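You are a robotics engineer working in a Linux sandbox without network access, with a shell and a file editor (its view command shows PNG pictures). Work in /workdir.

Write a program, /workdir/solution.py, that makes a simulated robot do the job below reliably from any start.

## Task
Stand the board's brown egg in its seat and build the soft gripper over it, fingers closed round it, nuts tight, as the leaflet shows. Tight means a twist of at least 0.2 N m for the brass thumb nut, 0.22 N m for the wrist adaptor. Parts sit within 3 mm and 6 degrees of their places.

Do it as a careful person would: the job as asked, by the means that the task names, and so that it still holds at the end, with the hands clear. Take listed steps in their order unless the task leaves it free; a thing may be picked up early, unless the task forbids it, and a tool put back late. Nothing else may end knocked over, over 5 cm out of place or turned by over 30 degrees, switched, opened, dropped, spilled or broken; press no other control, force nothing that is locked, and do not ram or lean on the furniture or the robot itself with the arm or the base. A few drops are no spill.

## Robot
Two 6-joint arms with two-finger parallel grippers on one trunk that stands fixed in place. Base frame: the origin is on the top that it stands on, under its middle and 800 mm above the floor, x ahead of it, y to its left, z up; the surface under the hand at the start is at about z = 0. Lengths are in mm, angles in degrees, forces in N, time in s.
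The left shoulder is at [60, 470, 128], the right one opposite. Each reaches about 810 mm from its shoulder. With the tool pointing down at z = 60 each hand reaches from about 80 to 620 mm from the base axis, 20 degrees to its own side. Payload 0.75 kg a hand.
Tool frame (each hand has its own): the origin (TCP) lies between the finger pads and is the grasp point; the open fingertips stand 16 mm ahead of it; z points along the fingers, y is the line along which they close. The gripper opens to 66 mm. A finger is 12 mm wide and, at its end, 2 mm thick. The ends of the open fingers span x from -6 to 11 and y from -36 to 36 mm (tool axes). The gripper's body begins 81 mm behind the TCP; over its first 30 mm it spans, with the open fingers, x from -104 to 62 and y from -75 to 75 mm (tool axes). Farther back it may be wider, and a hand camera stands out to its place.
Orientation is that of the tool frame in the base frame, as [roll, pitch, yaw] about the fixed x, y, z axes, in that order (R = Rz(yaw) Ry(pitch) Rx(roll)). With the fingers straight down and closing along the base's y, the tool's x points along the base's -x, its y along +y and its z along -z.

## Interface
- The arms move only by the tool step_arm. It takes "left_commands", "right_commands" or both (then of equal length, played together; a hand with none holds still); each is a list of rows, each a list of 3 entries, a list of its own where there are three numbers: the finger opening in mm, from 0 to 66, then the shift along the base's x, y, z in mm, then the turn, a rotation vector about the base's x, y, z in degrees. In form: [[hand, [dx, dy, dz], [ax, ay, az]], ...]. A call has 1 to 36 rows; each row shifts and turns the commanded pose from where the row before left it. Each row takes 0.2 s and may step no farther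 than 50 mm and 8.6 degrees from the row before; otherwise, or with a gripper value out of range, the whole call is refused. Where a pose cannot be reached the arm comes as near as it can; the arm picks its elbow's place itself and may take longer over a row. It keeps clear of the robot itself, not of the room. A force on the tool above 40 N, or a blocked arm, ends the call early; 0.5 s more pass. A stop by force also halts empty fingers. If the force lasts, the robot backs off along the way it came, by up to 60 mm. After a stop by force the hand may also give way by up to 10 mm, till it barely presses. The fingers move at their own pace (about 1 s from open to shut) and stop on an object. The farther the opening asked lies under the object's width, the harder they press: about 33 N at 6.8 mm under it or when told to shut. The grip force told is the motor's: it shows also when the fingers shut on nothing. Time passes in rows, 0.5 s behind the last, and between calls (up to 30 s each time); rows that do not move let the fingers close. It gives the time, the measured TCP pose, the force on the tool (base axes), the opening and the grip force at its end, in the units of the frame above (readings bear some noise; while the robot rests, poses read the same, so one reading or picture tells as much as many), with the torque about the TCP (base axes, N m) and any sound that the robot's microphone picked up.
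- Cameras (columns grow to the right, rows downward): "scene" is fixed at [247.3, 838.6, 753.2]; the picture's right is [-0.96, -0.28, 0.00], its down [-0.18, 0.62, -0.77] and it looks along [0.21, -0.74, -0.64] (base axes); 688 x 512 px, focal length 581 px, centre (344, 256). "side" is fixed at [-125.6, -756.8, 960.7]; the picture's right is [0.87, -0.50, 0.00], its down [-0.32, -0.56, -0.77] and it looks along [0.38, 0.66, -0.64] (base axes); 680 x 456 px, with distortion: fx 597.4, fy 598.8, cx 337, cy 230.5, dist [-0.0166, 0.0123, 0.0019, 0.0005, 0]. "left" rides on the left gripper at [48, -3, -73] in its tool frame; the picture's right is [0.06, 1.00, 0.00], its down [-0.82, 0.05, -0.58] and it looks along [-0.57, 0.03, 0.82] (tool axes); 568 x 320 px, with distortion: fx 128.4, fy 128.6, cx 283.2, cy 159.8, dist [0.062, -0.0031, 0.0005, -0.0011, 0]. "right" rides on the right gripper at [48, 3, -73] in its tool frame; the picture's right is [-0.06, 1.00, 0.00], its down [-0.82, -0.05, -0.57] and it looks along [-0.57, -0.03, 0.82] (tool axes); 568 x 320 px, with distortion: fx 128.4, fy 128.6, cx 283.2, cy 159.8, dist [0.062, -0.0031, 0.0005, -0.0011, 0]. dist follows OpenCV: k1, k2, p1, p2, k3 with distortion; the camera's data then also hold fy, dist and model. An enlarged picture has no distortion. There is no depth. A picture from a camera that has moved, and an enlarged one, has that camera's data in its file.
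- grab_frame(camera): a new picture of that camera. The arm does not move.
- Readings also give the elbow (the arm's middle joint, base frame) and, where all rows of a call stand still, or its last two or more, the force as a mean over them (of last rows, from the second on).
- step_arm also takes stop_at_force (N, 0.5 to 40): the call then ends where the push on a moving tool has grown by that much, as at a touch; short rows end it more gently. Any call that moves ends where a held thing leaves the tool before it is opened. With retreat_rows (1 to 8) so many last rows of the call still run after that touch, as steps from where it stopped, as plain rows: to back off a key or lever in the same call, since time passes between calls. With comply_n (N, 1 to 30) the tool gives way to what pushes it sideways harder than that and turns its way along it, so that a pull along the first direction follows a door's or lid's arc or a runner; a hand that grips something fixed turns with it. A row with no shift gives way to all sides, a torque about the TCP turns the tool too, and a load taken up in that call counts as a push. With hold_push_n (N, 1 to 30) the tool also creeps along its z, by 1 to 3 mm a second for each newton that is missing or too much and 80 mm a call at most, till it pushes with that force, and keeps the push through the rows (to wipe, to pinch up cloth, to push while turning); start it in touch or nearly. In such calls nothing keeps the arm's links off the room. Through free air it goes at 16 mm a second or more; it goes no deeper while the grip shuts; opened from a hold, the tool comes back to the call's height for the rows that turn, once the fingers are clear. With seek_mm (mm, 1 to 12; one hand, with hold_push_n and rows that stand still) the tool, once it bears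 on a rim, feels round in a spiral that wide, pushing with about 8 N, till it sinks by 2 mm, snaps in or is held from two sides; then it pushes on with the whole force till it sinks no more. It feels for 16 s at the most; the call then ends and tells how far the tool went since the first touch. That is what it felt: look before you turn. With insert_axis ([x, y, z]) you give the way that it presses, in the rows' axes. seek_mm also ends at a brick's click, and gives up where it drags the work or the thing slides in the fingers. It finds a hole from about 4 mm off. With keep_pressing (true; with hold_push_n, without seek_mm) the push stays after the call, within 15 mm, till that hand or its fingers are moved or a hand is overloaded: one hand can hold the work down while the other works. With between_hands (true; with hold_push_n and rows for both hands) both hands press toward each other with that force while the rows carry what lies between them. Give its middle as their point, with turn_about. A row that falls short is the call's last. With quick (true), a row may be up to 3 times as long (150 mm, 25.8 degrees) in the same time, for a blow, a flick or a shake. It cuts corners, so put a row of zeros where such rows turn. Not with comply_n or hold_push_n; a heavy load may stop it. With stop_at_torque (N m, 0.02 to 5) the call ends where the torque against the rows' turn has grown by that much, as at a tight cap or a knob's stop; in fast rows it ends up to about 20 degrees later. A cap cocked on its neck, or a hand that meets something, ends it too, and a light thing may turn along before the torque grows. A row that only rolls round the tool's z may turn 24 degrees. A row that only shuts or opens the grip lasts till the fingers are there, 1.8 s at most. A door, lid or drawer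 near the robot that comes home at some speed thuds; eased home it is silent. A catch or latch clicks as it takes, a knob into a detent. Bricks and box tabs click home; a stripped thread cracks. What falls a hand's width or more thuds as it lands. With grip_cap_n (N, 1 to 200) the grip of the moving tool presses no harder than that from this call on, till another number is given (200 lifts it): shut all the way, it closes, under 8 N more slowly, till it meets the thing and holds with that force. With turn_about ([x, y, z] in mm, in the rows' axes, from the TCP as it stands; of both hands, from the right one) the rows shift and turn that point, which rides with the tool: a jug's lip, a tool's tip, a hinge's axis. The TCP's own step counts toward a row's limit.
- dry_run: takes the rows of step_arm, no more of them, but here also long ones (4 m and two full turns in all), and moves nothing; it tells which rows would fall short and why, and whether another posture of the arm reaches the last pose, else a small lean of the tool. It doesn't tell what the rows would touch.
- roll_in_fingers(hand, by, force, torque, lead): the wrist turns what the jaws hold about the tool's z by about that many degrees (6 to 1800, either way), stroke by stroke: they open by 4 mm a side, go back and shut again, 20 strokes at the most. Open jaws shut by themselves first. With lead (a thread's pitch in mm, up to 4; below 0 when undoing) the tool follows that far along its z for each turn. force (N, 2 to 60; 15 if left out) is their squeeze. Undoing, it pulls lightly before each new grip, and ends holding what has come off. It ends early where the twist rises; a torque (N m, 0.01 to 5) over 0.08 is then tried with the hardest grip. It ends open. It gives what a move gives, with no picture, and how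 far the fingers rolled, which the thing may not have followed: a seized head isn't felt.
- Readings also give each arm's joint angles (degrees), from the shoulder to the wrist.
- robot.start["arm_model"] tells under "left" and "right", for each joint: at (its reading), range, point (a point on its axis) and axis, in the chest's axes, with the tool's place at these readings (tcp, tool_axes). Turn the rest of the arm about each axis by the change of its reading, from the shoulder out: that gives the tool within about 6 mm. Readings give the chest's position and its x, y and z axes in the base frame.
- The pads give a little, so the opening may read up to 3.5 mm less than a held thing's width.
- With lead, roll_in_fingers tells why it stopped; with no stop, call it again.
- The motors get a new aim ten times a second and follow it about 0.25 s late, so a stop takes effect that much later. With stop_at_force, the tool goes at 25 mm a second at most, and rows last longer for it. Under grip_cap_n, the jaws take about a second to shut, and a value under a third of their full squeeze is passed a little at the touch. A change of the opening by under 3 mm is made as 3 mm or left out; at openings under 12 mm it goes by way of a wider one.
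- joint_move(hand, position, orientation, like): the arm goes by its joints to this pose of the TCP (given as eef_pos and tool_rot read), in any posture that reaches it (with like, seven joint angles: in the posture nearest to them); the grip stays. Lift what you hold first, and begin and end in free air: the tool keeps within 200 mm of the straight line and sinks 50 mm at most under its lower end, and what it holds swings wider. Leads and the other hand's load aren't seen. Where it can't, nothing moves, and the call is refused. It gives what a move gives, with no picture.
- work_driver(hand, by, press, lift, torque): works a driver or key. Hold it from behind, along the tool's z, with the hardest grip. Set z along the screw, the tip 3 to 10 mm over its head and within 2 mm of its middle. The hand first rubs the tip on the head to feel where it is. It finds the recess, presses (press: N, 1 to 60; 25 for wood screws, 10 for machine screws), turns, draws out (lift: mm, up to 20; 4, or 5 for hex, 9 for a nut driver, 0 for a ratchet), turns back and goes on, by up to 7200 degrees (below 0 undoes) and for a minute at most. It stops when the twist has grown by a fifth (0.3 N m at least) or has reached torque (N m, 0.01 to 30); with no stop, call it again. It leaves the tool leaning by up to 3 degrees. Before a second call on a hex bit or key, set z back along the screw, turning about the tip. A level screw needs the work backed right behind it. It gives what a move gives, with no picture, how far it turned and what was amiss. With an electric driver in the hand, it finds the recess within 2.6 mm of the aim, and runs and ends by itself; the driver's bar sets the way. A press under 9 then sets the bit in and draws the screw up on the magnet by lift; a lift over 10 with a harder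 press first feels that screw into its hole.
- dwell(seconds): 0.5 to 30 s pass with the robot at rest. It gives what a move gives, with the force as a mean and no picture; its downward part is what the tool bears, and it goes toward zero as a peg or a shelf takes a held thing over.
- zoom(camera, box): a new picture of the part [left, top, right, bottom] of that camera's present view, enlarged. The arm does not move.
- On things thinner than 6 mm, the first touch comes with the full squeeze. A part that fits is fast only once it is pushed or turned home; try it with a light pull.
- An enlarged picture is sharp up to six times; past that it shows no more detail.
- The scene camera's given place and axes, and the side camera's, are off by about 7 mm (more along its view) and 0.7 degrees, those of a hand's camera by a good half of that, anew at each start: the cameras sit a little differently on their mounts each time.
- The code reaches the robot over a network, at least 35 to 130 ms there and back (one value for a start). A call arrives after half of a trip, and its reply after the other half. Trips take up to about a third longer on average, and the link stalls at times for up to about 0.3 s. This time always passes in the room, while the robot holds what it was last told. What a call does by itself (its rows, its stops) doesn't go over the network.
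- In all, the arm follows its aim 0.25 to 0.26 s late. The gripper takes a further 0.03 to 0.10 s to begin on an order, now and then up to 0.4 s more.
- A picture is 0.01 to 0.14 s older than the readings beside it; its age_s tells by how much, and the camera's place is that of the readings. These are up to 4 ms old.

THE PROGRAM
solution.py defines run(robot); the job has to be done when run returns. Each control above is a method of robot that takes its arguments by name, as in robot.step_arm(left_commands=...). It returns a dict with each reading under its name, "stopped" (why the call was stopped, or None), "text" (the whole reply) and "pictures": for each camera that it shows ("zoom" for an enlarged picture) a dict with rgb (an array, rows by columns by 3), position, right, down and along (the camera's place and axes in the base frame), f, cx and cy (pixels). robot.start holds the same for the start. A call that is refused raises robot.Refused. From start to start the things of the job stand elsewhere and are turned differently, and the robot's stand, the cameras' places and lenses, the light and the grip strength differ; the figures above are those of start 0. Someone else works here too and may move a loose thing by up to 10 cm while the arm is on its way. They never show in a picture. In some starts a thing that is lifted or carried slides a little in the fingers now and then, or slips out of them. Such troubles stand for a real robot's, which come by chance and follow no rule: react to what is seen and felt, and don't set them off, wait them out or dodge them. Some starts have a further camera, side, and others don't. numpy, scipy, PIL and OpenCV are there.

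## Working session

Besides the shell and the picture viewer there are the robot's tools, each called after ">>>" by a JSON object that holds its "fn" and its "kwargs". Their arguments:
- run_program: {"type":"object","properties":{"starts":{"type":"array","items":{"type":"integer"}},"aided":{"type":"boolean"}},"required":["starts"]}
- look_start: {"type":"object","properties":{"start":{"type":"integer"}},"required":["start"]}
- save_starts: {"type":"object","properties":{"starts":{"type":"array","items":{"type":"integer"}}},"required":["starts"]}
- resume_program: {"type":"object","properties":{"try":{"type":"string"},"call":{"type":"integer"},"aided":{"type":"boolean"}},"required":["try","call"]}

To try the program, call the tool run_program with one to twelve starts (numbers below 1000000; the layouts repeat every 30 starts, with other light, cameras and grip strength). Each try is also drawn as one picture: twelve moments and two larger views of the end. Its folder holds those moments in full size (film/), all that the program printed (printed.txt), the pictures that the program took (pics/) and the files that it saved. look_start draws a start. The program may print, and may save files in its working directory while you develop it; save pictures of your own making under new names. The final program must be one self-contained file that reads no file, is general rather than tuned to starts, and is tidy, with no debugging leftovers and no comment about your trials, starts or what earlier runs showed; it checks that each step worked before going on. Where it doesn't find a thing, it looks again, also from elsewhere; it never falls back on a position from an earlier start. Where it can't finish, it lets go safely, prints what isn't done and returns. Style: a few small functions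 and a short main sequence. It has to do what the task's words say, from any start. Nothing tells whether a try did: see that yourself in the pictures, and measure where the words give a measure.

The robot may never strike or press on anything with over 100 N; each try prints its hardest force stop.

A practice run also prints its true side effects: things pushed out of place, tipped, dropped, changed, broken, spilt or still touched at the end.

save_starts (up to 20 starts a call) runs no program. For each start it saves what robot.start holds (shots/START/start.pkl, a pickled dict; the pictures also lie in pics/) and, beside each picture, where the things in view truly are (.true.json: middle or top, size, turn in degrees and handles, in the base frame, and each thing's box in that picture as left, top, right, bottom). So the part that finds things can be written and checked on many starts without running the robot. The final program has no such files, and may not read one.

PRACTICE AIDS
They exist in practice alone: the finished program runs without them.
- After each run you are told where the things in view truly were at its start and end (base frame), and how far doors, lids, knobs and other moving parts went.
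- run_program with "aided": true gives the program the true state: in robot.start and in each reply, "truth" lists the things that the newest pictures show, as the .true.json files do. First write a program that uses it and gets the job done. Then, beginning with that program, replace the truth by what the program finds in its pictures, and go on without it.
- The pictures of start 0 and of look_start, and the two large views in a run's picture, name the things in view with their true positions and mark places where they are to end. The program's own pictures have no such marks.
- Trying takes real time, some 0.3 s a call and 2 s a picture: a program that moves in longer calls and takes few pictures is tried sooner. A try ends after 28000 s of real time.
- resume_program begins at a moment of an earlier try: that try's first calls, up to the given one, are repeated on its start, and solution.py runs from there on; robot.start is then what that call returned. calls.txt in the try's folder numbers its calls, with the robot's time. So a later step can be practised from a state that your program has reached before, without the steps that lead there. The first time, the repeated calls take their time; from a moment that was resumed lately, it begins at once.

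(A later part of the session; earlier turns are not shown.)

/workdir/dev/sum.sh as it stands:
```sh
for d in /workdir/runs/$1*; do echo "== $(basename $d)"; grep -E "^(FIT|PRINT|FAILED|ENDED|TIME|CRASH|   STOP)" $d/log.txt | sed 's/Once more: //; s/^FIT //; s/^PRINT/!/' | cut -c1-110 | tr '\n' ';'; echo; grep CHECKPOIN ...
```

>>> {"fn": "run_program", "kwargs": {"starts": [62,65,69,70,73,79,80,88,61,63,76,85]}}

```text
start 62: the program ran to its end; ended at 1407 s after 1289 calls; force stops 0; side effects: trial inlet is still touched; picture: runs/043_start62/film.png
truly, at the start (base frame, mm): egg seat middle [343.0, 213.0, 37.0], turned 69.0 degrees; test egg middle [280.0, 208.0, 53.0], turned -90.0 degrees; gripper palm middle [483.0, 190.0, 52.0], turned 140.0 degrees; bellows finger middle [457.0, -194.0, 109.0], turned 0.0 degrees; seal ring middle [514.0, -186.0, 23.0], turned -37.0 degrees; bellows finger middle [456.0, -250.0, 109.0], turned 0.0 degrees; seal ring middle [397.0, -331.0, 28.0], turned -132.0 degrees; bellows finger middle [456.0, -306.0, 109.0], turned 0.0 degrees; seal ring middle [349.0, -184.0, 28.0], turned 4.0 degrees; air manifold middle [259.0, -206.0, 29.0], turned -90.0 degrees; brass thumb nut middle [275.0, -21.0, 30.0], turned 77.0 degrees; brass thumb nut middle [343.0, 150.0, 30.0], turned -90.0 degrees; brass thumb nut middle [267.0, 72.0, 30.0], turned 37.0 degrees; wrist adaptor middle [315.0, -340.0, 45.0], turned 14.0 degrees; inlet coupling middle [349.0, 56.0, 30.0], turned 166.0 degrees; trial stand middle [376.0, -50.0, 110.0], turned -90.0 degrees
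truly, at the end (base frame, mm): egg seat middle [359.0, -49.0, 49.0], turned 104.0 degrees; test egg middle [357.0, -50.0, 83.0], turned -130.0 degrees; gripper palm middle [353.0, -61.0, 203.0], turned 152.0 degrees; bellows finger middle [376.0, -16.0, 147.0], turned 62.0 degrees; seal ring middle [517.0, -189.0, 21.0], turned -91.0 degrees; bellows finger middle [322.0, -50.0, 146.0], turned -178.0 degrees; seal ring middle [318.0, -50.0, 203.0], turned -4.0 degrees; bellows finger middle [379.0, -80.0, 146.0], turned -58.0 degrees; seal ring middle [320.0, -240.0, 28.0], turned 5.0 degrees; air manifold middle [350.0, -49.0, 213.0], turned -88.0 degrees; brass thumb nut middle [277.0, -22.0, 30.0], turned 77.0 degrees; brass thumb nut middle [345.0, 149.0, 30.0], turned -90.0 degrees; brass thumb nut middle [269.0, 71.0, 30.0], turned 37.0 degrees; wrist adaptor middle [359.0, -49.0, 242.0], turned 125.0 degrees; inlet coupling middle [359.0, -48.0, 271.0], turned 86.0 degrees; trial stand middle [374.0, -48.0, 110.0], turned -88.0 degrees

start 65: the program ran to its end; ended at 1241 s after 1173 calls; force stops 0; side effects: none; picture: runs/043_start65/film.png
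truly, at the start (base frame, mm): egg seat middle [489.0, 115.0, 37.0], turned -2.0 degrees; test egg middle [280.0, 258.0, 53.0], turned -90.0 degrees; gripper palm middle [475.0, 293.0, 52.0], turned 57.0 degrees; bellows finger middle [457.0, -144.0, 109.0], turned 0.0 degrees; seal ring middle [353.0, -178.0, 28.0], turned 26.0 degrees; bellows finger middle [457.0, -200.0, 109.0], turned 0.0 degrees; seal ring middle [406.0, -269.0, 28.0], turned -38.0 degrees; bellows finger middle [456.0, -256.0, 109.0], turned 0.0 degrees; seal ring middle [278.0, -26.0, 28.0], turned -33.0 degrees; air manifold middle [244.0, -172.0, 29.0], turned 122.0 degrees; brass thumb nut middle [196.0, 132.0, 8.0], turned 84.0 degrees; brass thumb nut middle [256.0, 11.0, 30.0], turned -87.0 degrees; brass thumb nut middle [326.0, 158.0, 30.0], turned 178.0 degrees; wrist adaptor middle [330.0, -268.0, 45.0], turned -90.0 degrees; inlet coupling middle [317.0, 208.0, 31.0], turned -173.0 degrees; trial stand middle [376.0, 0.0, 110.0], turned -90.0 degrees
truly, at the end (base frame, mm): egg seat middle [488.0, 109.0, 37.0], turned -2.0 degrees; test egg middle [280.0, 253.0, 52.0], turned -89.0 degrees; gripper palm middle [374.0, -9.0, 203.0], turned -91.0 degrees; bellows finger middle [379.0, -41.0, 146.0], turned -62.0 degrees; seal ring middle [422.0, -173.0, 28.0], turned 23.0 degrees; bellows finger middle [380.0, 22.0, 146.0], turned 59.0 degrees; seal ring middle [381.0, -44.0, 203.0], turned 62.0 degrees; bellows finger middle [324.0, -8.0, 146.0], turned 178.0 degrees; seal ring middle [261.0, 99.0, 30.0], turned 88.0 degrees; air manifold middle [286.0, -168.0, 29.0], turned -110.0 degrees; brass thumb nut middle [196.0, 132.0, 8.0], turned 84.0 degrees; brass thumb nut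 middle [255.0, 5.0, 30.0], turned -87.0 degrees; brass thumb nut middle [325.0, 152.0, 30.0], turned 178.0 degrees; wrist adaptor middle [361.0, -9.0, 243.0], turned -149.0 degrees; inlet coupling middle [316.0, 199.0, 30.0], turned -89.0 degrees; egg middle [298.0, 355.0, 34.0], turned -167.0 degrees
truly, parts that move: egg box lid turns from 0 (shut) to 150 (open) degrees: -0 at the start, -0 to -0 on the way, -0 at the end

start 69: the program ran to its end; ended at 994 s after 971 calls; force stops 0; side effects: trial adaptor is still touched; picture: runs/043_start69/film.png
truly, at the start (base frame, mm): egg seat middle [497.0, -14.0, 37.0], turned -13.0 degrees; test egg middle [247.0, -4.0, 51.0], turned -173.0 degrees; gripper palm middle [458.0, 209.0, 52.0], turned 72.0 degrees; bellows finger middle [457.0, -144.0, 109.0], turned 0.0 degrees; seal ring middle [337.0, -318.0, 10.0], turned 58.0 degrees; bellows finger middle [457.0, -200.0, 109.0], turned 0.0 degrees; seal ring middle [414.0, -319.0, 10.0], turned -153.0 degrees; bellows finger middle [456.0, -256.0, 109.0], turned 0.0 degrees; seal ring middle [367.0, -256.0, 28.0], turned -93.0 degrees; air manifold middle [252.0, -162.0, 29.0], turned -37.0 degrees; brass thumb nut middle [262.0, -69.0, 30.0], turned -102.0 degrees; brass thumb nut middle [211.0, 76.0, 8.0], turned -6.0 degrees; brass thumb nut middle [263.0, 131.0, 30.0], turned -98.0 degrees; wrist adaptor middle [287.0, -287.0, 45.0], turned 71.0 degrees; inlet coupling middle [324.0, 131.0, 30.0], turned 154.0 degrees; trial stand middle [376.0, 0.0, 110.0], turned -90.0 degrees
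truly, at the end (base frame, mm): egg seat middle [361.0, 2.0, 49.0], turned -46.0 degrees; test egg middle [361.0, 1.0, 83.0], turned 121.0 degrees; gripper palm middle [354.0, -9.0, 203.0], turned 150.0 degrees; bellows finger middle [379.0, -29.0, 146.0], turned -60.0 degrees; seal ring middle [383.0, -233.0, 28.0], turned 67.0 degrees; bellows finger middle [379.0, 34.0, 146.0], turned 60.0 degrees; seal ring middle [414.0, -319.0, 10.0], turned -153.0 degrees; bellows finger middle [324.0, 3.0, 146.0], turned 179.0 degrees; seal ring middle [381.0, -32.0, 203.0], turned 35.0 degrees; air manifold middle [365.0, -6.0, 213.0], turned 29.0 degrees; brass thumb nut middle [263.0, -67.0, 30.0], turned -102.0 degrees; brass thumb nut middle [211.0, 76.0, 8.0], turned -6.0 degrees; brass thumb nut middle [264.0, 133.0, 30.0], turned -98.0 degrees; wrist adaptor middle [257.0, -250.0, 212.0], turned 71.0 degrees; inlet coupling middle [325.0, 133.0, 30.0], turned 154.0 degrees; trial stand middle [377.0, 2.0, 110.0], turned -90.0 degrees

start 70: the program ran to its end; ended at 1400 s after 899 calls; force stops 1, the hardest at 46 N; side effects: trial inlet is still touched; picture: runs/043_start70/film.png
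truly, at the start (base frame, mm): egg seat middle [196.0, 209.0, 37.0], turned -90.0 degrees; test egg middle [75.0, 328.0, 20.0], turned 63.0 degrees; gripper palm middle [376.0, 346.0, 52.0], turned 91.0 degrees; bellows finger middle [407.0, -44.0, 109.0], turned 0.0 degrees; seal ring middle [384.0, 219.0, 28.0], turned -69.0 degrees; bellows finger middle [407.0, -100.0, 109.0], turned 0.0 degrees; seal ring middle [357.0, -59.0, 28.0], turned 85.0 degrees; bellows finger middle [407.0, -156.0, 109.0], turned 0.0 degrees; seal ring middle [211.0, 107.0, 28.0], turned 18.0 degrees; air manifold middle [254.0, -96.0, 29.0], turned 89.0 degrees; brass thumb nut middle [259.0, 388.0, 30.0], turned 88.0 degrees; brass thumb nut middle [448.0, 155.0, 30.0], turned -89.0 degrees; brass thumb nut middle [248.0, 233.0, 30.0], turned 151.0 degrees; wrist adaptor middle [231.0, -196.0, 45.0], turned -49.0 degrees; inlet coupling middle [245.0, 275.0, 30.0], turned -151.0 degrees; trial stand middle [326.0, 100.0, 110.0], turned -90.0 degrees
truly, at the end (base frame, mm): egg seat middle [168.0, 226.0, 36.0], turned -98.0 degrees; test egg middle [75.0, 328.0, 20.0], turned 63.0 degrees; gripper palm middle [257.0, 90.0, 202.0], turned 142.0 degrees; bellows finger middle [337.0, -57.0, 108.0], turned -9.0 degrees; seal ring middle [355.0, 207.0, 27.0], turned -78.0 degrees; bellows finger middle [329.0, -113.0, 108.0], turned -8.0 degrees; seal ring middle [286.0, -64.0, 27.0], turned 76.0 degrees; bellows finger middle [315.0, -167.0, 100.0], turned 171.0 degrees; seal ring middle [167.0, 123.0, 27.0], turned 9.0 degrees; air manifold middle [270.0, 108.0, 211.0], turned 143.0 degrees; brass thumb nut middle [258.0, 393.0, 29.0], turned 79.0 degrees; brass thumb nut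 middle [409.0, 134.0, 29.0], turned -98.0 degrees; brass thumb nut middle [223.0, 242.0, 29.0], turned 142.0 degrees; wrist adaptor middle [265.0, 101.0, 240.0], turned 101.0 degrees; inlet coupling middle [264.0, 101.0, 269.0], turned 45.0 degrees; trial stand middle [280.0, 98.0, 108.0], turned -98.0 degrees
truly, parts that move: left soft finger tip turns from 0 (shut) to 40 (open) degrees: -0 at the start, -0 to -0 on the way, -0 at the end; egg box lid turns from 0 (shut) to 150 (open) degrees: -0 at the start, -0 to -0 on the way, -0 at the end

start 73: the program ran to its end; ended at 1402 s after 1388 calls; force stops 0; side effects: none; picture: runs/043_start73/film.png
truly, at the start (base frame, mm): egg seat middle [254.0, 108.0, 37.0], turned -78.0 degrees; test egg middle [203.0, 427.0, 20.0], turned -49.0 degrees; gripper palm middle [496.0, 506.0, 52.0], turned -103.0 degrees; bellows finger middle [457.0, 106.0, 109.0], turned 0.0 degrees; seal ring middle [192.0, 326.0, 5.0], turned 79.0 degrees; bellows finger middle [457.0, 50.0, 109.0], turned 0.0 degrees; seal ring middle [305.0, 117.0, 28.0], turned -177.0 degrees; bellows finger middle [457.0, -6.0, 109.0], turned 0.0 degrees; seal ring middle [490.0, -64.0, 11.0], turned 114.0 degrees; air manifold middle [397.0, -7.0, 29.0], turned 94.0 degrees; brass thumb nut middle [306.0, 448.0, 30.0], turned 107.0 degrees; brass thumb nut middle [339.0, 384.0, 30.0], turned 124.0 degrees; brass thumb nut middle [273.0, 247.0, 30.0], turned 83.0 degrees; wrist adaptor middle [215.0, -29.0, 21.0], turned 86.0 degrees; inlet coupling middle [365.0, 561.0, 21.0], turned 75.0 degrees; left soft finger tip middle [305.0, -504.0, 108.0], turned to -0.0 degrees (shut 0.0, open 40.0)
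truly, at the end (base frame, mm): egg seat middle [371.0, 236.0, 49.0], turned -167.0 degrees; test egg middle [370.0, 234.0, 83.0], turned -77.0 degrees; gripper palm middle [385.0, 237.0, 203.0], turned -88.0 degrees; bellows finger middle [335.0, 235.0, 146.0], turned -178.0 degrees; seal ring middle [448.0, 493.0, 28.0], turned -74.0 degrees; bellows finger middle [392.0, 272.0, 146.0], turned 61.0 degrees; seal ring middle [668.0, 555.0, 5.0], turned -112.0 degrees; bellows finger middle [391.0, 205.0, 146.0], turned -59.0 degrees; seal ring middle [498.0, -65.0, 7.0], turned -176.0 degrees; air manifold middle [377.0, 228.0, 214.0], turned 31.0 degrees; brass thumb nut middle [316.0, 441.0, 30.0], turned 107.0 degrees; brass thumb nut middle [349.0, 377.0, 30.0], turned 124.0 degrees; brass thumb nut middle [283.0, 240.0, 30.0], turned 83.0 degrees; wrist adaptor middle [215.0, -29.0, 21.0], turned 86.0 degrees; inlet coupling middle [369.0, 559.0, 21.0], turned 70.0 degrees; brown mushroom middle [334.0, -223.0, 24.0], turned -88.0 degrees
truly, parts that move: left soft finger tip turns from 0 (shut) to 40 (open) degrees: -0 at the start, -0 to -0 on the way, -0 at the end

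start 79: the program ran to its end; ended at 1402 s after 1357 calls; force stops 0; side effects: trial manifold is still touched; picture: runs/043_start79/film.png
truly, at the start (base frame, mm): egg seat middle [489.0, 38.0, 37.0], turned 1.0 degrees; test egg middle [280.0, 208.0, 53.0], turned -90.0 degrees; gripper palm middle [469.0, 190.0, 52.0], turned 34.0 degrees; bellows finger middle [457.0, -194.0, 109.0], turned 0.0 degrees; seal ring middle [257.0, -161.0, 28.0], turned -40.0 degrees; bellows finger middle [457.0, -250.0, 109.0], turned 0.0 degrees; seal ring middle [255.0, -37.0, 28.0], turned -141.0 degrees; bellows finger middle [457.0, -306.0, 109.0], turned 0.0 degrees; seal ring middle [502.0, -93.0, 28.0], turned -103.0 degrees; air manifold middle [271.0, -261.0, 29.0], turned -154.0 degrees; brass thumb nut middle [252.0, 49.0, 30.0], turned -58.0 degrees; brass thumb nut middle [340.0, 174.0, 30.0], turned 71.0 degrees; brass thumb nut middle [252.0, -90.0, 30.0], turned -40.0 degrees; wrist adaptor middle [484.0, -390.0, 26.0], turned 0.0 degrees; inlet coupling middle [343.0, 216.0, 31.0], turned -130.0 degrees; white mushroom middle [392.0, 455.0, 18.0], turned -132.0 degrees
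truly, at the end (base frame, mm): egg seat middle [316.0, -57.0, 49.0], turned -101.0 degrees; test egg middle [318.0, -57.0, 83.0], turned -135.0 degrees; gripper palm middle [313.0, -44.0, 203.0], turned 18.0 degrees; bellows finger middle [341.0, -30.0, 146.0], turned 47.0 degrees; seal ring middle [300.0, -51.0, 187.0], turned -172.0 degrees; bellows finger middle [328.0, -91.0, 146.0], turned -74.0 degrees; seal ring middle [248.0, -48.0, 28.0], turned -141.0 degrees; bellows finger middle [279.0, -48.0, 144.0], turned 168.0 degrees; seal ring middle [329.0, -95.0, 203.0], turned -14.0 degrees; air manifold middle [320.0, -66.0, 218.0], turned 17.0 degrees; brass thumb nut middle [246.0, 38.0, 30.0], turned -58.0 degrees; brass thumb nut middle [334.0, 163.0, 30.0], turned 72.0 degrees; brass thumb nut middle [228.0, -107.0, 13.0], turned -90.0 degrees; wrist adaptor middle [483.0, -393.0, 26.0], turned -2.0 degrees; inlet coupling middle [334.0, 207.0, 30.0], turned 145.0 degrees; trial stand middle [332.0, -60.0, 110.0], turned -102.0 degrees

start 80: the program ran to its end; ended at 1401 s after 1338 calls; force stops 0; side effects: trial manifold is still touched; picture: runs/043_start80/film.png
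truly, at the start (base frame, mm): egg seat middle [169.0, 80.0, 18.0], turned -85.0 degrees; test egg middle [230.0, 258.0, 53.0], turned -90.0 degrees; gripper palm middle [444.0, 184.0, 52.0], turned 162.0 degrees; bellows finger middle [407.0, -144.0, 109.0], turned 0.0 degrees; seal ring middle [263.0, 213.0, 28.0], turned -9.0 degrees; bellows finger middle [407.0, -200.0, 109.0], turned 0.0 degrees; seal ring middle [296.0, -187.0, 28.0], turned 56.0 degrees; bellows finger middle [406.0, -256.0, 109.0], turned 0.0 degrees; seal ring middle [227.0, 20.0, 28.0], turned -53.0 degrees; air manifold middle [230.0, -165.0, 29.0], turned -90.0 degrees; brass thumb nut middle [203.0, 143.0, 30.0], turned -73.0 degrees; brass thumb nut middle [346.0, 311.0, 25.0], turned 56.0 degrees; brass thumb nut middle [445.0, 5.0, 30.0], turned -15.0 degrees; wrist adaptor middle [325.0, -340.0, 26.0], turned -3.0 degrees; inlet coupling middle [257.0, 150.0, 30.0], turned -69.0 degrees; trial stand middle [326.0, 0.0, 110.0], turned -90.0 degrees
truly, at the end (base frame, mm): egg seat middle [169.0, 80.0, 18.0], turned -85.0 degrees; test egg middle [235.0, 265.0, 52.0], turned -89.0 degrees; gripper palm middle [311.0, 19.0, 203.0], turned 30.0 degrees; bellows finger middle [336.0, 39.0, 146.0], turned 61.0 degrees; seal ring middle [278.0, 8.0, 203.0], turned 41.0 degrees; bellows finger middle [336.0, -24.0, 146.0], turned -59.0 degrees; seal ring middle [220.0, -266.0, 30.0], turned -134.0 degrees; bellows finger middle [281.0, 8.0, 146.0], turned 180.0 degrees; seal ring middle [337.0, 42.0, 203.0], turned -80.0 degrees; air manifold middle [308.0, 7.0, 214.0], turned -90.0 degrees; brass thumb nut middle [208.0, 149.0, 30.0], turned -73.0 degrees; brass thumb nut middle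 [349.0, 315.0, 25.0], turned 62.0 degrees; brass thumb nut middle [450.0, 11.0, 30.0], turned -15.0 degrees; wrist adaptor middle [325.0, -340.0, 26.0], turned -3.0 degrees; inlet coupling middle [262.0, 156.0, 30.0], turned -69.0 degrees; trial stand middle [333.0, 7.0, 110.0], turned -90.0 degrees

start 88: the program ran to its end; ended at 1402 s after 1364 calls; force stops 0; side effects: trial adaptor is still touched; picture: runs/043_start88/film.png
truly, at the start (base frame, mm): egg seat middle [259.0, -141.0, 37.0], turned 137.0 degrees; test egg middle [230.0, 308.0, 53.0], turned -90.0 degrees; gripper palm middle [413.0, 337.0, 52.0], turned 41.0 degrees; bellows finger middle [407.0, -94.0, 109.0], turned 0.0 degrees; seal ring middle [344.0, -239.0, 28.0], turned -152.0 degrees; bellows finger middle [407.0, -150.0, 109.0], turned 0.0 degrees; seal ring middle [449.0, -63.0, 28.0], turned 173.0 degrees; bellows finger middle [407.0, -206.0, 109.0], turned 0.0 degrees; seal ring middle [202.0, 99.0, 28.0], turned 13.0 degrees; air manifold middle [178.0, 5.0, 22.0], turned -72.0 degrees; brass thumb nut middle [261.0, 226.0, 30.0], turned 94.0 degrees; brass thumb nut middle [463.0, 80.0, 26.0], turned 81.0 degrees; brass thumb nut middle [429.0, 143.0, 30.0], turned -80.0 degrees; wrist adaptor middle [209.0, -247.0, 45.0], turned -113.0 degrees; inlet coupling middle [235.0, 259.0, 30.0], turned -92.0 degrees; trial stand middle [326.0, 50.0, 110.0], turned -90.0 degrees
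truly, at the end (base frame, mm): egg seat middle [259.0, -150.0, 37.0], turned 137.0 degrees; test egg middle [229.0, 300.0, 52.0], turned -89.0 degrees; gripper palm middle [320.0, 39.0, 204.0], turned -88.0 degrees; bellows finger middle [429.0, 189.0, 35.0], turned -135.0 degrees; seal ring middle [303.0, -226.0, 28.0], turned -172.0 degrees; bellows finger middle [324.0, 71.0, 146.0], turned 60.0 degrees; seal ring middle [449.0, -71.0, 28.0], turned 173.0 degrees; bellows finger middle [270.0, 37.0, 147.0], turned -178.0 degrees; seal ring middle [267.0, 37.0, 204.0], turned -70.0 degrees; air manifold middle [298.0, 38.0, 213.0], turned -88.0 degrees; brass thumb nut middle [260.0, 217.0, 30.0], turned 94.0 degrees; brass thumb nut middle [463.0, 76.0, 25.0], turned 80.0 degrees; brass thumb nut middle [428.0, 134.0, 30.0], turned -80.0 degrees; wrist adaptor middle [307.0, 39.0, 245.0], turned 87.0 degrees; inlet coupling middle [234.0, 250.0, 30.0], turned -87.0 degrees; trial stand middle [324.0, 38.0, 110.0], turned -88.0 degrees
truly, parts that move: air pump switch slides from 0 (shut) to 16 (open) mm: 0 at the start, 0 to 0 on the way, 0 at the end; left soft finger tip turns from 0 (shut) to 40 (open) degrees: -0 at the start, -0 to -0 on the way, -0 at the end; egg box lid turns from 0 (shut) to 150 (open) degrees: -0 at the start, -0 to -0 on the way, -0 at the end

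start 61: the program ran to its end; ended at 1400 s after 1105 calls; force stops 0; side effects: none; picture: runs/043_start61/film.png
truly, at the start (base frame, mm): egg seat middle [217.0, 31.0, 18.0], turned 91.0 degrees; test egg middle [73.0, 232.0, 20.0], turned -135.0 degrees; gripper palm middle [501.0, 202.0, 52.0], turned 166.0 degrees; bellows finger middle [456.0, -144.0, 109.0], turned 0.0 degrees; seal ring middle [340.0, 204.0, 28.0], turned 77.0 degrees; bellows finger middle [456.0, -200.0, 109.0], turned 0.0 degrees; seal ring middle [397.0, -149.0, 28.0], turned -166.0 degrees; bellows finger middle [456.0, -256.0, 109.0], turned 0.0 degrees; seal ring middle [502.0, -144.0, 28.0], turned 51.0 degrees; air manifold middle [376.0, -286.0, 29.0], turned 49.0 degrees; brass thumb nut middle [347.0, 260.0, 30.0], turned -90.0 degrees; brass thumb nut middle [478.0, 90.0, 30.0], turned -5.0 degrees; brass thumb nut middle [269.0, 113.0, 30.0], turned 53.0 degrees; wrist adaptor middle [253.0, -336.0, 21.0], turned 0.0 degrees; inlet coupling middle [332.0, 101.0, 30.0], turned 3.0 degrees; trial stand middle [376.0, 0.0, 110.0], turned -90.0 degrees
truly, at the end (base frame, mm): egg seat middle [419.0, -7.0, 49.0], turned 64.0 degrees; test egg middle [418.0, -9.0, 83.0], turned -150.0 degrees; gripper palm middle [425.0, 5.0, 203.0], turned -25.0 degrees; bellows finger middle [455.0, -144.0, 109.0], turned 0.0 degrees; seal ring middle [339.0, 204.0, 28.0], turned 77.0 degrees; bellows finger middle [455.0, -200.0, 109.0], turned 0.0 degrees; seal ring middle [396.0, -149.0, 28.0], turned -166.0 degrees; bellows finger middle [455.0, -256.0, 109.0], turned 0.0 degrees; seal ring middle [501.0, -144.0, 28.0], turned 51.0 degrees; air manifold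 middle [374.0, -286.0, 29.0], turned 49.0 degrees; brass thumb nut middle [448.0, 57.0, 190.0], turned -80.0 degrees; brass thumb nut middle [350.0, -14.0, 196.0], turned 35.0 degrees; brass thumb nut middle [460.0, -63.0, 190.0], turned 61.0 degrees; wrist adaptor middle [253.0, -336.0, 21.0], turned 0.0 degrees; inlet coupling middle [331.0, 102.0, 30.0], turned 3.0 degrees; trial stand middle [429.0, -20.0, 110.0], turned -144.0 degrees

start 63: the program ran to its end; ended at 1008 s after 817 calls; force stops 0; side effects: none; picture: runs/043_start63/film.png
truly, at the start (base frame, mm): egg seat middle [218.0, 192.0, 37.0], turned 23.0 degrees; test egg middle [507.0, 23.0, 34.0], turned -105.0 degrees; gripper palm middle [455.0, 263.0, 52.0], turned -69.0 degrees; bellows finger middle [407.0, -144.0, 109.0], turned 0.0 degrees; seal ring middle [383.0, -317.0, 12.0], turned -2.0 degrees; bellows finger middle [407.0, -200.0, 109.0], turned 0.0 degrees; seal ring middle [421.0, -77.0, 28.0], turned -175.0 degrees; bellows finger middle [406.0, -256.0, 109.0], turned 0.0 degrees; seal ring middle [451.0, -166.0, 28.0], turned -118.0 degrees; air manifold middle [226.0, -167.0, 29.0], turned 174.0 degrees; brass thumb nut middle [443.0, 137.0, 30.0], turned -21.0 degrees; brass thumb nut middle [310.0, 210.0, 30.0], turned 41.0 degrees; brass thumb nut middle [289.0, 261.0, 30.0], turned -99.0 degrees; wrist adaptor middle [336.0, -118.0, 45.0], turned -74.0 degrees; inlet coupling middle [198.0, 18.0, 30.0], turned -141.0 degrees; trial stand middle [326.0, 0.0, 110.0], turned -90.0 degrees
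truly, at the end (base frame, mm): egg seat middle [306.0, 93.0, 49.0], turned -58.0 degrees; test egg middle [307.0, 92.0, 83.0], turned -42.0 degrees; gripper palm middle [319.0, 90.0, 203.0], turned -100.0 degrees; bellows finger middle [405.0, -144.0, 109.0], turned 0.0 degrees; seal ring middle [383.0, -317.0, 12.0], turned -2.0 degrees; bellows finger middle [405.0, -200.0, 109.0], turned 0.0 degrees; seal ring middle [420.0, -77.0, 28.0], turned -175.0 degrees; bellows finger middle [405.0, -256.0, 109.0], turned 0.0 degrees; seal ring middle [450.0, -166.0, 28.0], turned -118.0 degrees; air manifold middle [225.0, -167.0, 29.0], turned 174.0 degrees; brass thumb nut middle [281.0, 158.0, 190.0], turned 27.0 degrees; brass thumb nut middle [406.0, -16.0, 36.0], turned 99.0 degrees; brass thumb nut middle [261.0, 39.0, 197.0], turned 178.0 degrees; wrist adaptor middle [335.0, -118.0, 45.0], turned -74.0 degrees; inlet coupling middle [197.0, 18.0, 30.0], turned -141.0 degrees; trial stand middle [300.0, 108.0, 110.0], turned 21.0 degrees

start 76: the program ran to its end; ended at 476 s after 327 calls; force stops 0; side effects: trial palm is still touched; picture: runs/043_start76/film.png
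truly, at the start (base frame, mm): egg seat middle [258.0, 254.0, 37.0], turned 134.0 degrees; test egg middle [217.0, 111.0, 51.0], turned -9.0 degrees; gripper palm middle [398.0, 250.0, 52.0], turned -90.0 degrees; bellows finger middle [407.0, -94.0, 109.0], turned 0.0 degrees; seal ring middle [463.0, -95.0, 23.0], turned -53.0 degrees; bellows finger middle [407.0, -150.0, 109.0], turned 0.0 degrees; seal ring middle [154.0, -240.0, 7.0], turned 41.0 degrees; bellows finger middle [407.0, -206.0, 109.0], turned 0.0 degrees; seal ring middle [357.0, -219.0, 28.0], turned -179.0 degrees; air manifold middle [212.0, -110.0, 29.0], turned -5.0 degrees; brass thumb nut middle [196.0, 343.0, 30.0], turned -177.0 degrees; brass thumb nut middle [445.0, 94.0, 30.0], turned -130.0 degrees; brass thumb nut middle [430.0, -24.0, 30.0], turned -4.0 degrees; wrist adaptor middle [254.0, -203.0, 45.0], turned -31.0 degrees; inlet coupling middle [379.0, 348.0, 31.0], turned -110.0 degrees; trial stand middle [326.0, 50.0, 110.0], turned -90.0 degrees
truly, at the end (base frame, mm): egg seat middle [310.0, 51.0, 49.0], turned -15.0 degrees; test egg middle [309.0, 49.0, 83.0], turned -85.0 degrees; gripper palm middle [445.0, 151.0, 236.0], turned -54.0 degrees; bellows finger middle [406.0, -94.0, 109.0], turned 0.0 degrees; seal ring middle [465.0, -91.0, 21.0], turned -77.0 degrees; bellows finger middle [406.0, -150.0, 109.0], turned 0.0 degrees; seal ring middle [154.0, -240.0, 7.0], turned 41.0 degrees; bellows finger middle [406.0, -206.0, 109.0], turned 0.0 degrees; seal ring middle [357.0, -218.0, 28.0], turned -179.0 degrees; air manifold middle [212.0, -109.0, 29.0], turned -5.0 degrees; brass thumb nut middle [196.0, 344.0, 30.0], turned -177.0 degrees; brass thumb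 nut middle [445.0, 94.0, 30.0], turned -130.0 degrees; brass thumb nut middle [430.0, -24.0, 30.0], turned -4.0 degrees; wrist adaptor middle [254.0, -202.0, 45.0], turned -31.0 degrees; inlet coupling middle [347.0, 372.0, 21.0], turned -58.0 degrees; large foam sheet middle [399.0, 98.0, 7.0], turned -90.0 degrees
truly, parts that move: air pump switch slides from 0 (shut) to 16 (open) mm: 0 at the start, 0 to 0 on the way, 0 at the end; left soft finger upper link turns from 0 (shut) to 40 (open) degrees: -0.1 at the start, -0.1 to -0.1 on the way, -0.1 at the end; left soft finger tip turns from 0 (shut) to 40 (open) degrees: -0 at the start, -0 to -0 on the way, -0 at the end; egg box lid turns from 0 (shut) to 150 (open) degrees: -0 at the start, -0 to -0 on the way, -0 at the end

start 85: the program ran to its end; ended at 1400 s after 1196 calls; force stops 0; side effects: trial nut0 is still touched; picture: runs/043_start85/film.png
truly, at the start (base frame, mm): egg seat middle [219.0, 116.0, 18.0], turned 88.0 degrees; test egg middle [565.0, -35.0, 33.0], turned 44.0 degrees; gripper palm middle [448.0, 150.0, 52.0], turned -90.0 degrees; bellows finger middle [457.0, -194.0, 109.0], turned 0.0 degrees; seal ring middle [255.0, 31.0, 28.0], turned 67.0 degrees; bellows finger middle [456.0, -250.0, 109.0], turned 0.0 degrees; seal ring middle [411.0, -214.0, 28.0], turned 95.0 degrees; bellows finger middle [456.0, -306.0, 109.0], turned 0.0 degrees; seal ring middle [234.0, -324.0, 7.0], turned 91.0 degrees; air manifold middle [280.0, -215.0, 29.0], turned -90.0 degrees; brass thumb nut middle [372.0, 259.0, 23.0], turned -149.0 degrees; brass thumb nut middle [214.0, 204.0, 8.0], turned 115.0 degrees; brass thumb nut middle [330.0, 163.0,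 30.0], turned 47.0 degrees; wrist adaptor middle [290.0, -394.0, 26.0], turned -5.0 degrees; inlet coupling middle [270.0, -50.0, 30.0], turned -126.0 degrees; trial stand middle [376.0, -50.0, 110.0], turned -90.0 degrees
truly, at the end (base frame, mm): egg seat middle [404.0, -86.0, 49.0], turned -179.0 degrees; test egg middle [405.0, -84.0, 83.0], turned -63.0 degrees; gripper palm middle [411.0, -75.0, 203.0], turned -33.0 degrees; bellows finger middle [459.0, -184.0, 109.0], turned 0.0 degrees; seal ring middle [257.0, 40.0, 28.0], turned 67.0 degrees; bellows finger middle [460.0, -240.0, 109.0], turned 0.0 degrees; seal ring middle [414.0, -204.0, 28.0], turned 95.0 degrees; bellows finger middle [460.0, -296.0, 109.0], turned 0.0 degrees; air manifold middle [283.0, -206.0, 29.0], turned -90.0 degrees; brass thumb nut middle [448.0, 68.0, 39.0], turned 58.0 degrees; brass thumb nut middle [214.0, 204.0, 8.0], turned 115.0 degrees; brass thumb nut middle [443.0, -28.0, 196.0], turned 167.0 degrees; wrist adaptor middle [290.0, -394.0, 26.0], turned -5.0 degrees; inlet coupling middle [272.0, -41.0, 30.0], turned -126.0 degrees; large foam sheet middle [450.0, 2.0, 7.0], turned -90.0 degrees; gripper kit board middle [377.0, -41.0, 79.0], turned -90.0 degrees
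```

```bash
cd /workdir; sort -k2 -n /tmp/mem.txt | tail -2; sh dev/sum.sh 043
```

```text
14:25:50 3158 25
14:20:27 3232 25
== 043_start61
seat 1;egg 1;palm 1;nut 1;! 548 the fingers missed the nut.;nut 2;! 784 the fingers missed the nut.;! 920 the fingers missed the nut.;nut 3;TIME UP;
CHECKPOINT 1105 t 1400 wall 2814 cpu 177 {'step_arm': [849, 1987, 1385], 'grab_frame': [82, 74, 0], 'zoom': [174, 149, 0]}
== 043_start62
seat 1;egg 1;palm 1;finger 1;! 291 the finger lies wrongly in the fingers.;! 441 the finger does not sit right.;finger 2;finger 3;ring 1;! 815 the ring is not where it was.;ring 2;! 948 the ring is not where it was seen.;! 958 no hand gets at the ring.;! 962 no hand gets at the ring.;FAILED the ring is not fitted;ring 3;! 966 no hand gets at the ring.;! 970 no hand gets at the ring.;! 974 no hand gets at the ring.;FAILED the ring is not fitted;manifold 1;adaptor 1;coupling 1;TIME UP;
CHECKPOINT 1289 t 1406 wall 3142 cpu 282 {'step_arm': [878, 1839, 1392], 'grab_frame': [120, 138, 0], 'zoom': [291, 377, 0]}
== 043_start63
seat 1;! 60 the left arm has no free way.;egg 1;palm 1;nut 1;! 407 the fingers missed the nut.;! 423 no hand gets at the nut.;nut 2;! 781 the fingers missed the nut.;! 797 the nut is not where it was seen.;! 801 no hand gets at the nut.;FAILED the nut is not fitted;nut 3;! 805 no hand gets at the nut.;! 809 no hand gets at the nut.;! 813 no hand gets at the nut.;FAILED the nut is not fitted;
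CHECKPOINT 817 t 950 wall 2451 cpu 240 {'step_arm': [575, 1452, 935], 'grab_frame': [93, 146, 0], 'zoom': [149, 147, 0]}
== 043_start65
palm 1;finger 1;finger 2;finger 3;ring 1;! 621 the ring does not go home.;! 633 there is no room for the ring.;! 642 there is no room for the ring.;FAILED there is no room for the ring;ring 2;! 797 the ring does not go home.;! 832 there is no room for the ring.;! 841 there is no room for the ring.;FAILED there is no room for the ring;ring 3;manifold 1;! 943 the right arm has no free way.;! 971 the right arm has no free way.;! 981 the right arm has no free way.;FAILED the manifold is not fitted;adaptor 1;coupling 1;! 1161 no hand gets at the coupling.;! 1165 no hand gets at the coupling.;! 1169 no hand gets at the coupling.;FAILED the coupling is not fitted;
CHECKPOINT 1173 t 1222 wall 3032 cpu 258 {'step_arm': [815, 1893, 1207], 'grab_frame': [99, 104, 0], 'zoom': [259, 307, 0]}
== 043_start69
seat 1;egg 1;palm 1;finger 1;finger 2;! 433 the finger does not sit right.;finger 3;ring 1;! 728 the ring does not go home.;! 739 there is no room for the ring.;! 747 there is no room for the ring.;FAILED there is no room for the ring;ring 2;! 772 the fingers missed the ring.;! 781 there is no room for the ring.;! 790 there is no room for the ring.;FAILED there is no room for the ring;ring 3;manifold 1;adaptor 1;! 944 the right arm has no free way.;! 953 the right arm has no free way.;! 962 the right arm has no free way.;FAILED the right arm has no free way;
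CHECKPOINT 971 t 994 wall 2635 cpu 240 {'step_arm': [647, 1500, 977], 'grab_frame': [104, 114, 0], 'zoom': [220, 288, 0]}
== 043_start70
palm 1;! 148 the palm does not go home.;finger 1;   STOP 299 stopped in row 1 (right hand): the force on the tool passed its limit at 46 N (the readings are fr;! 299 the right hand met something.;! 338 the finger has slipped.;   STOP 345 stopped in row 1 (right hand): the arm was blocked; the commanded pose is now the measured one;! 345 the right hand met something.;FAILED the finger is not fitted;finger 2;! 381 the finger is not where it was.;! 392 the finger is not where it was seen.;! 400 the finger is not where it was.;FAILED the finger is not fitted;finger 3;! 410 the finger is not where it was seen.;! 420 the finger is not where it was seen.;! 480 the finger is not where it was seen.;FAILED the finger is not fitted;manifold 1;! 490 the manifold is not where it was seen.;adaptor 1;! 612 the adaptor is not where it was seen.;! 638 the adaptor is not where it was seen.;coupling 1;! 873 the coupling does not sit right.;TIME UP;
CHECKPOINT 899 t 1400 wall 2995 cpu 438 {'step_arm': [570, 1522, 1386], 'grab_frame': [143, 194, 0], 'zoom': [186, 279, 0]}
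== 043_start73
seat 1;egg 1;palm 1;finger 1;finger 2;finger 3;ring 1;! 646 the ring has slipped.;! 740 the ring has slipped.;! 885 the ring does not go home.;FAILED the ring is not fitted;ring 2;! 1019 the ring does not go home.;! 1030 there is no room for the ring.;! 1039 there is no room for the ring.;FAILED there is no room for the ring;ring 3;! 1051 the ring is not where it was.;! 1084 the fingers missed the ring.;! 1100 no hand gets at the ring.;FAILED the ring is not fitted;manifold 1;! 1190 the manifold does not sit right.;! 1235 the manifold does not sit right.;! 1333 the manifold does not sit right.;FAILED the manifold is not fitted;adaptor 1;! 1343 the adaptor is not where it was seen.;! 1364 the adaptor is not where it was seen.;TIME UP;
CHECKPOINT 1388 t 1402 wall 3303 cpu 298 {'step_arm': [920, 2080, 1387], 'grab_frame': [159, 140, 0], 'zoom': [309, 335, 0]}
== 043_start76
seat 1;egg 1;! 176 the egg does not sit right.;! 185 no hand gets at the egg.;! 189 no hand gets at the egg.;FAILED the egg is not fitted;palm 1;! 216 the palm has slipped.;! 269 no palm is to be seen.;! 323 no palm is to be seen.;FAILED the palm is not fitted;ENDED the palm is not fitted;
CHECKPOINT 327 t 459 wall 1251 cpu 178 {'step_arm': [162, 439, 444], 'grab_frame': [78, 106, 0], 'zoom': [87, 88, 0]}
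== 043_start79
seat 1;egg 1;! 186 the egg does not sit right.;! 195 no hand gets at the egg.;! 199 no hand gets at the egg.;FAILED the egg is not fitted;palm 1;finger 1;finger 2;finger 3;ring 1;! 934 the ring does not go home.;! 946 there is no room for the ring.;! 954 there is no room for the ring.;FAILED there is no room for the ring;ring 2;! 965 the ring is not where it was.;! 1074 the ring does not sit right.;! 1161 the ring does not sit right.;FAILED the ring is not fitted;ring 3;manifold 1;TIME UP;
CHECKPOINT 1357 t 1402 wall 3304 cpu 302 {'step_arm': [953, 2034, 1387], 'grab_frame': [115, 110, 0], 'zoom': [289, 394, 0]}
== 043_start80
palm 1;finger 1;finger 2;finger 3;! 381 the finger lies wrongly in the fingers.;ring 1;ring 2;ring 3;! 972 the ring does not go home.;! 1121 the ring does not go home.;! 1252 the ring does not go home.;FAILED the ring is not fitted;manifold 1;TIME UP;
CHECKPOINT 1338 t 1401 wall 3265 cpu 253 {'step_arm': [971, 2108, 1385], 'grab_frame': [94, 81, 0], 'zoom': [273, 359, 0]}
== 043_start85
seat 1;egg 1;palm 1;nut 1;   STOP 365 stopped in row 1 (right hand): the held thing left the tool; the commanded pose is now the measure;! 365 the right hand met something.;! 375 the nut is not where it was seen.;! 571 the nut does not go home.;FAILED the nut is not fitted;nut 2;! 747 the nut does not go home.;! 955 the nut does not go home.;! 1147 the nut does not go home.;FAILED the nut is not fitted;nut 3;TIME UP;
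CHECKPOINT 1196 t 1400 wall 2991 cpu 366 {'step_arm': [901, 1722, 1385], 'grab_frame': [126, 203, 0], 'zoom': [169, 172, 0]}
== 043_start88
palm 1;finger 1;finger 2;! 398 the finger does not go into its slot.;! 438 the finger is not where it was seen.;finger 3;! 665 no hand gets at the finger.;! 669 no hand gets at the finger.;! 673 no hand gets at the finger.;FAILED the finger is not fitted;ring 1;ring 2;! 803 the ring lies wrongly in the fingers.;! 949 the ring does not go home.;! 1119 the ring does not go home.;FAILED the ring is not fitted;manifold 1;! 1218 the manifold does not sit right.;adaptor 1;TIME UP;
CHECKPOINT 1364 t 1402 wall 3162 cpu 277 {'step_arm': [931, 1884, 1388], 'grab_frame': [127, 120, 0], 'zoom': [306, 374, 0]}
```

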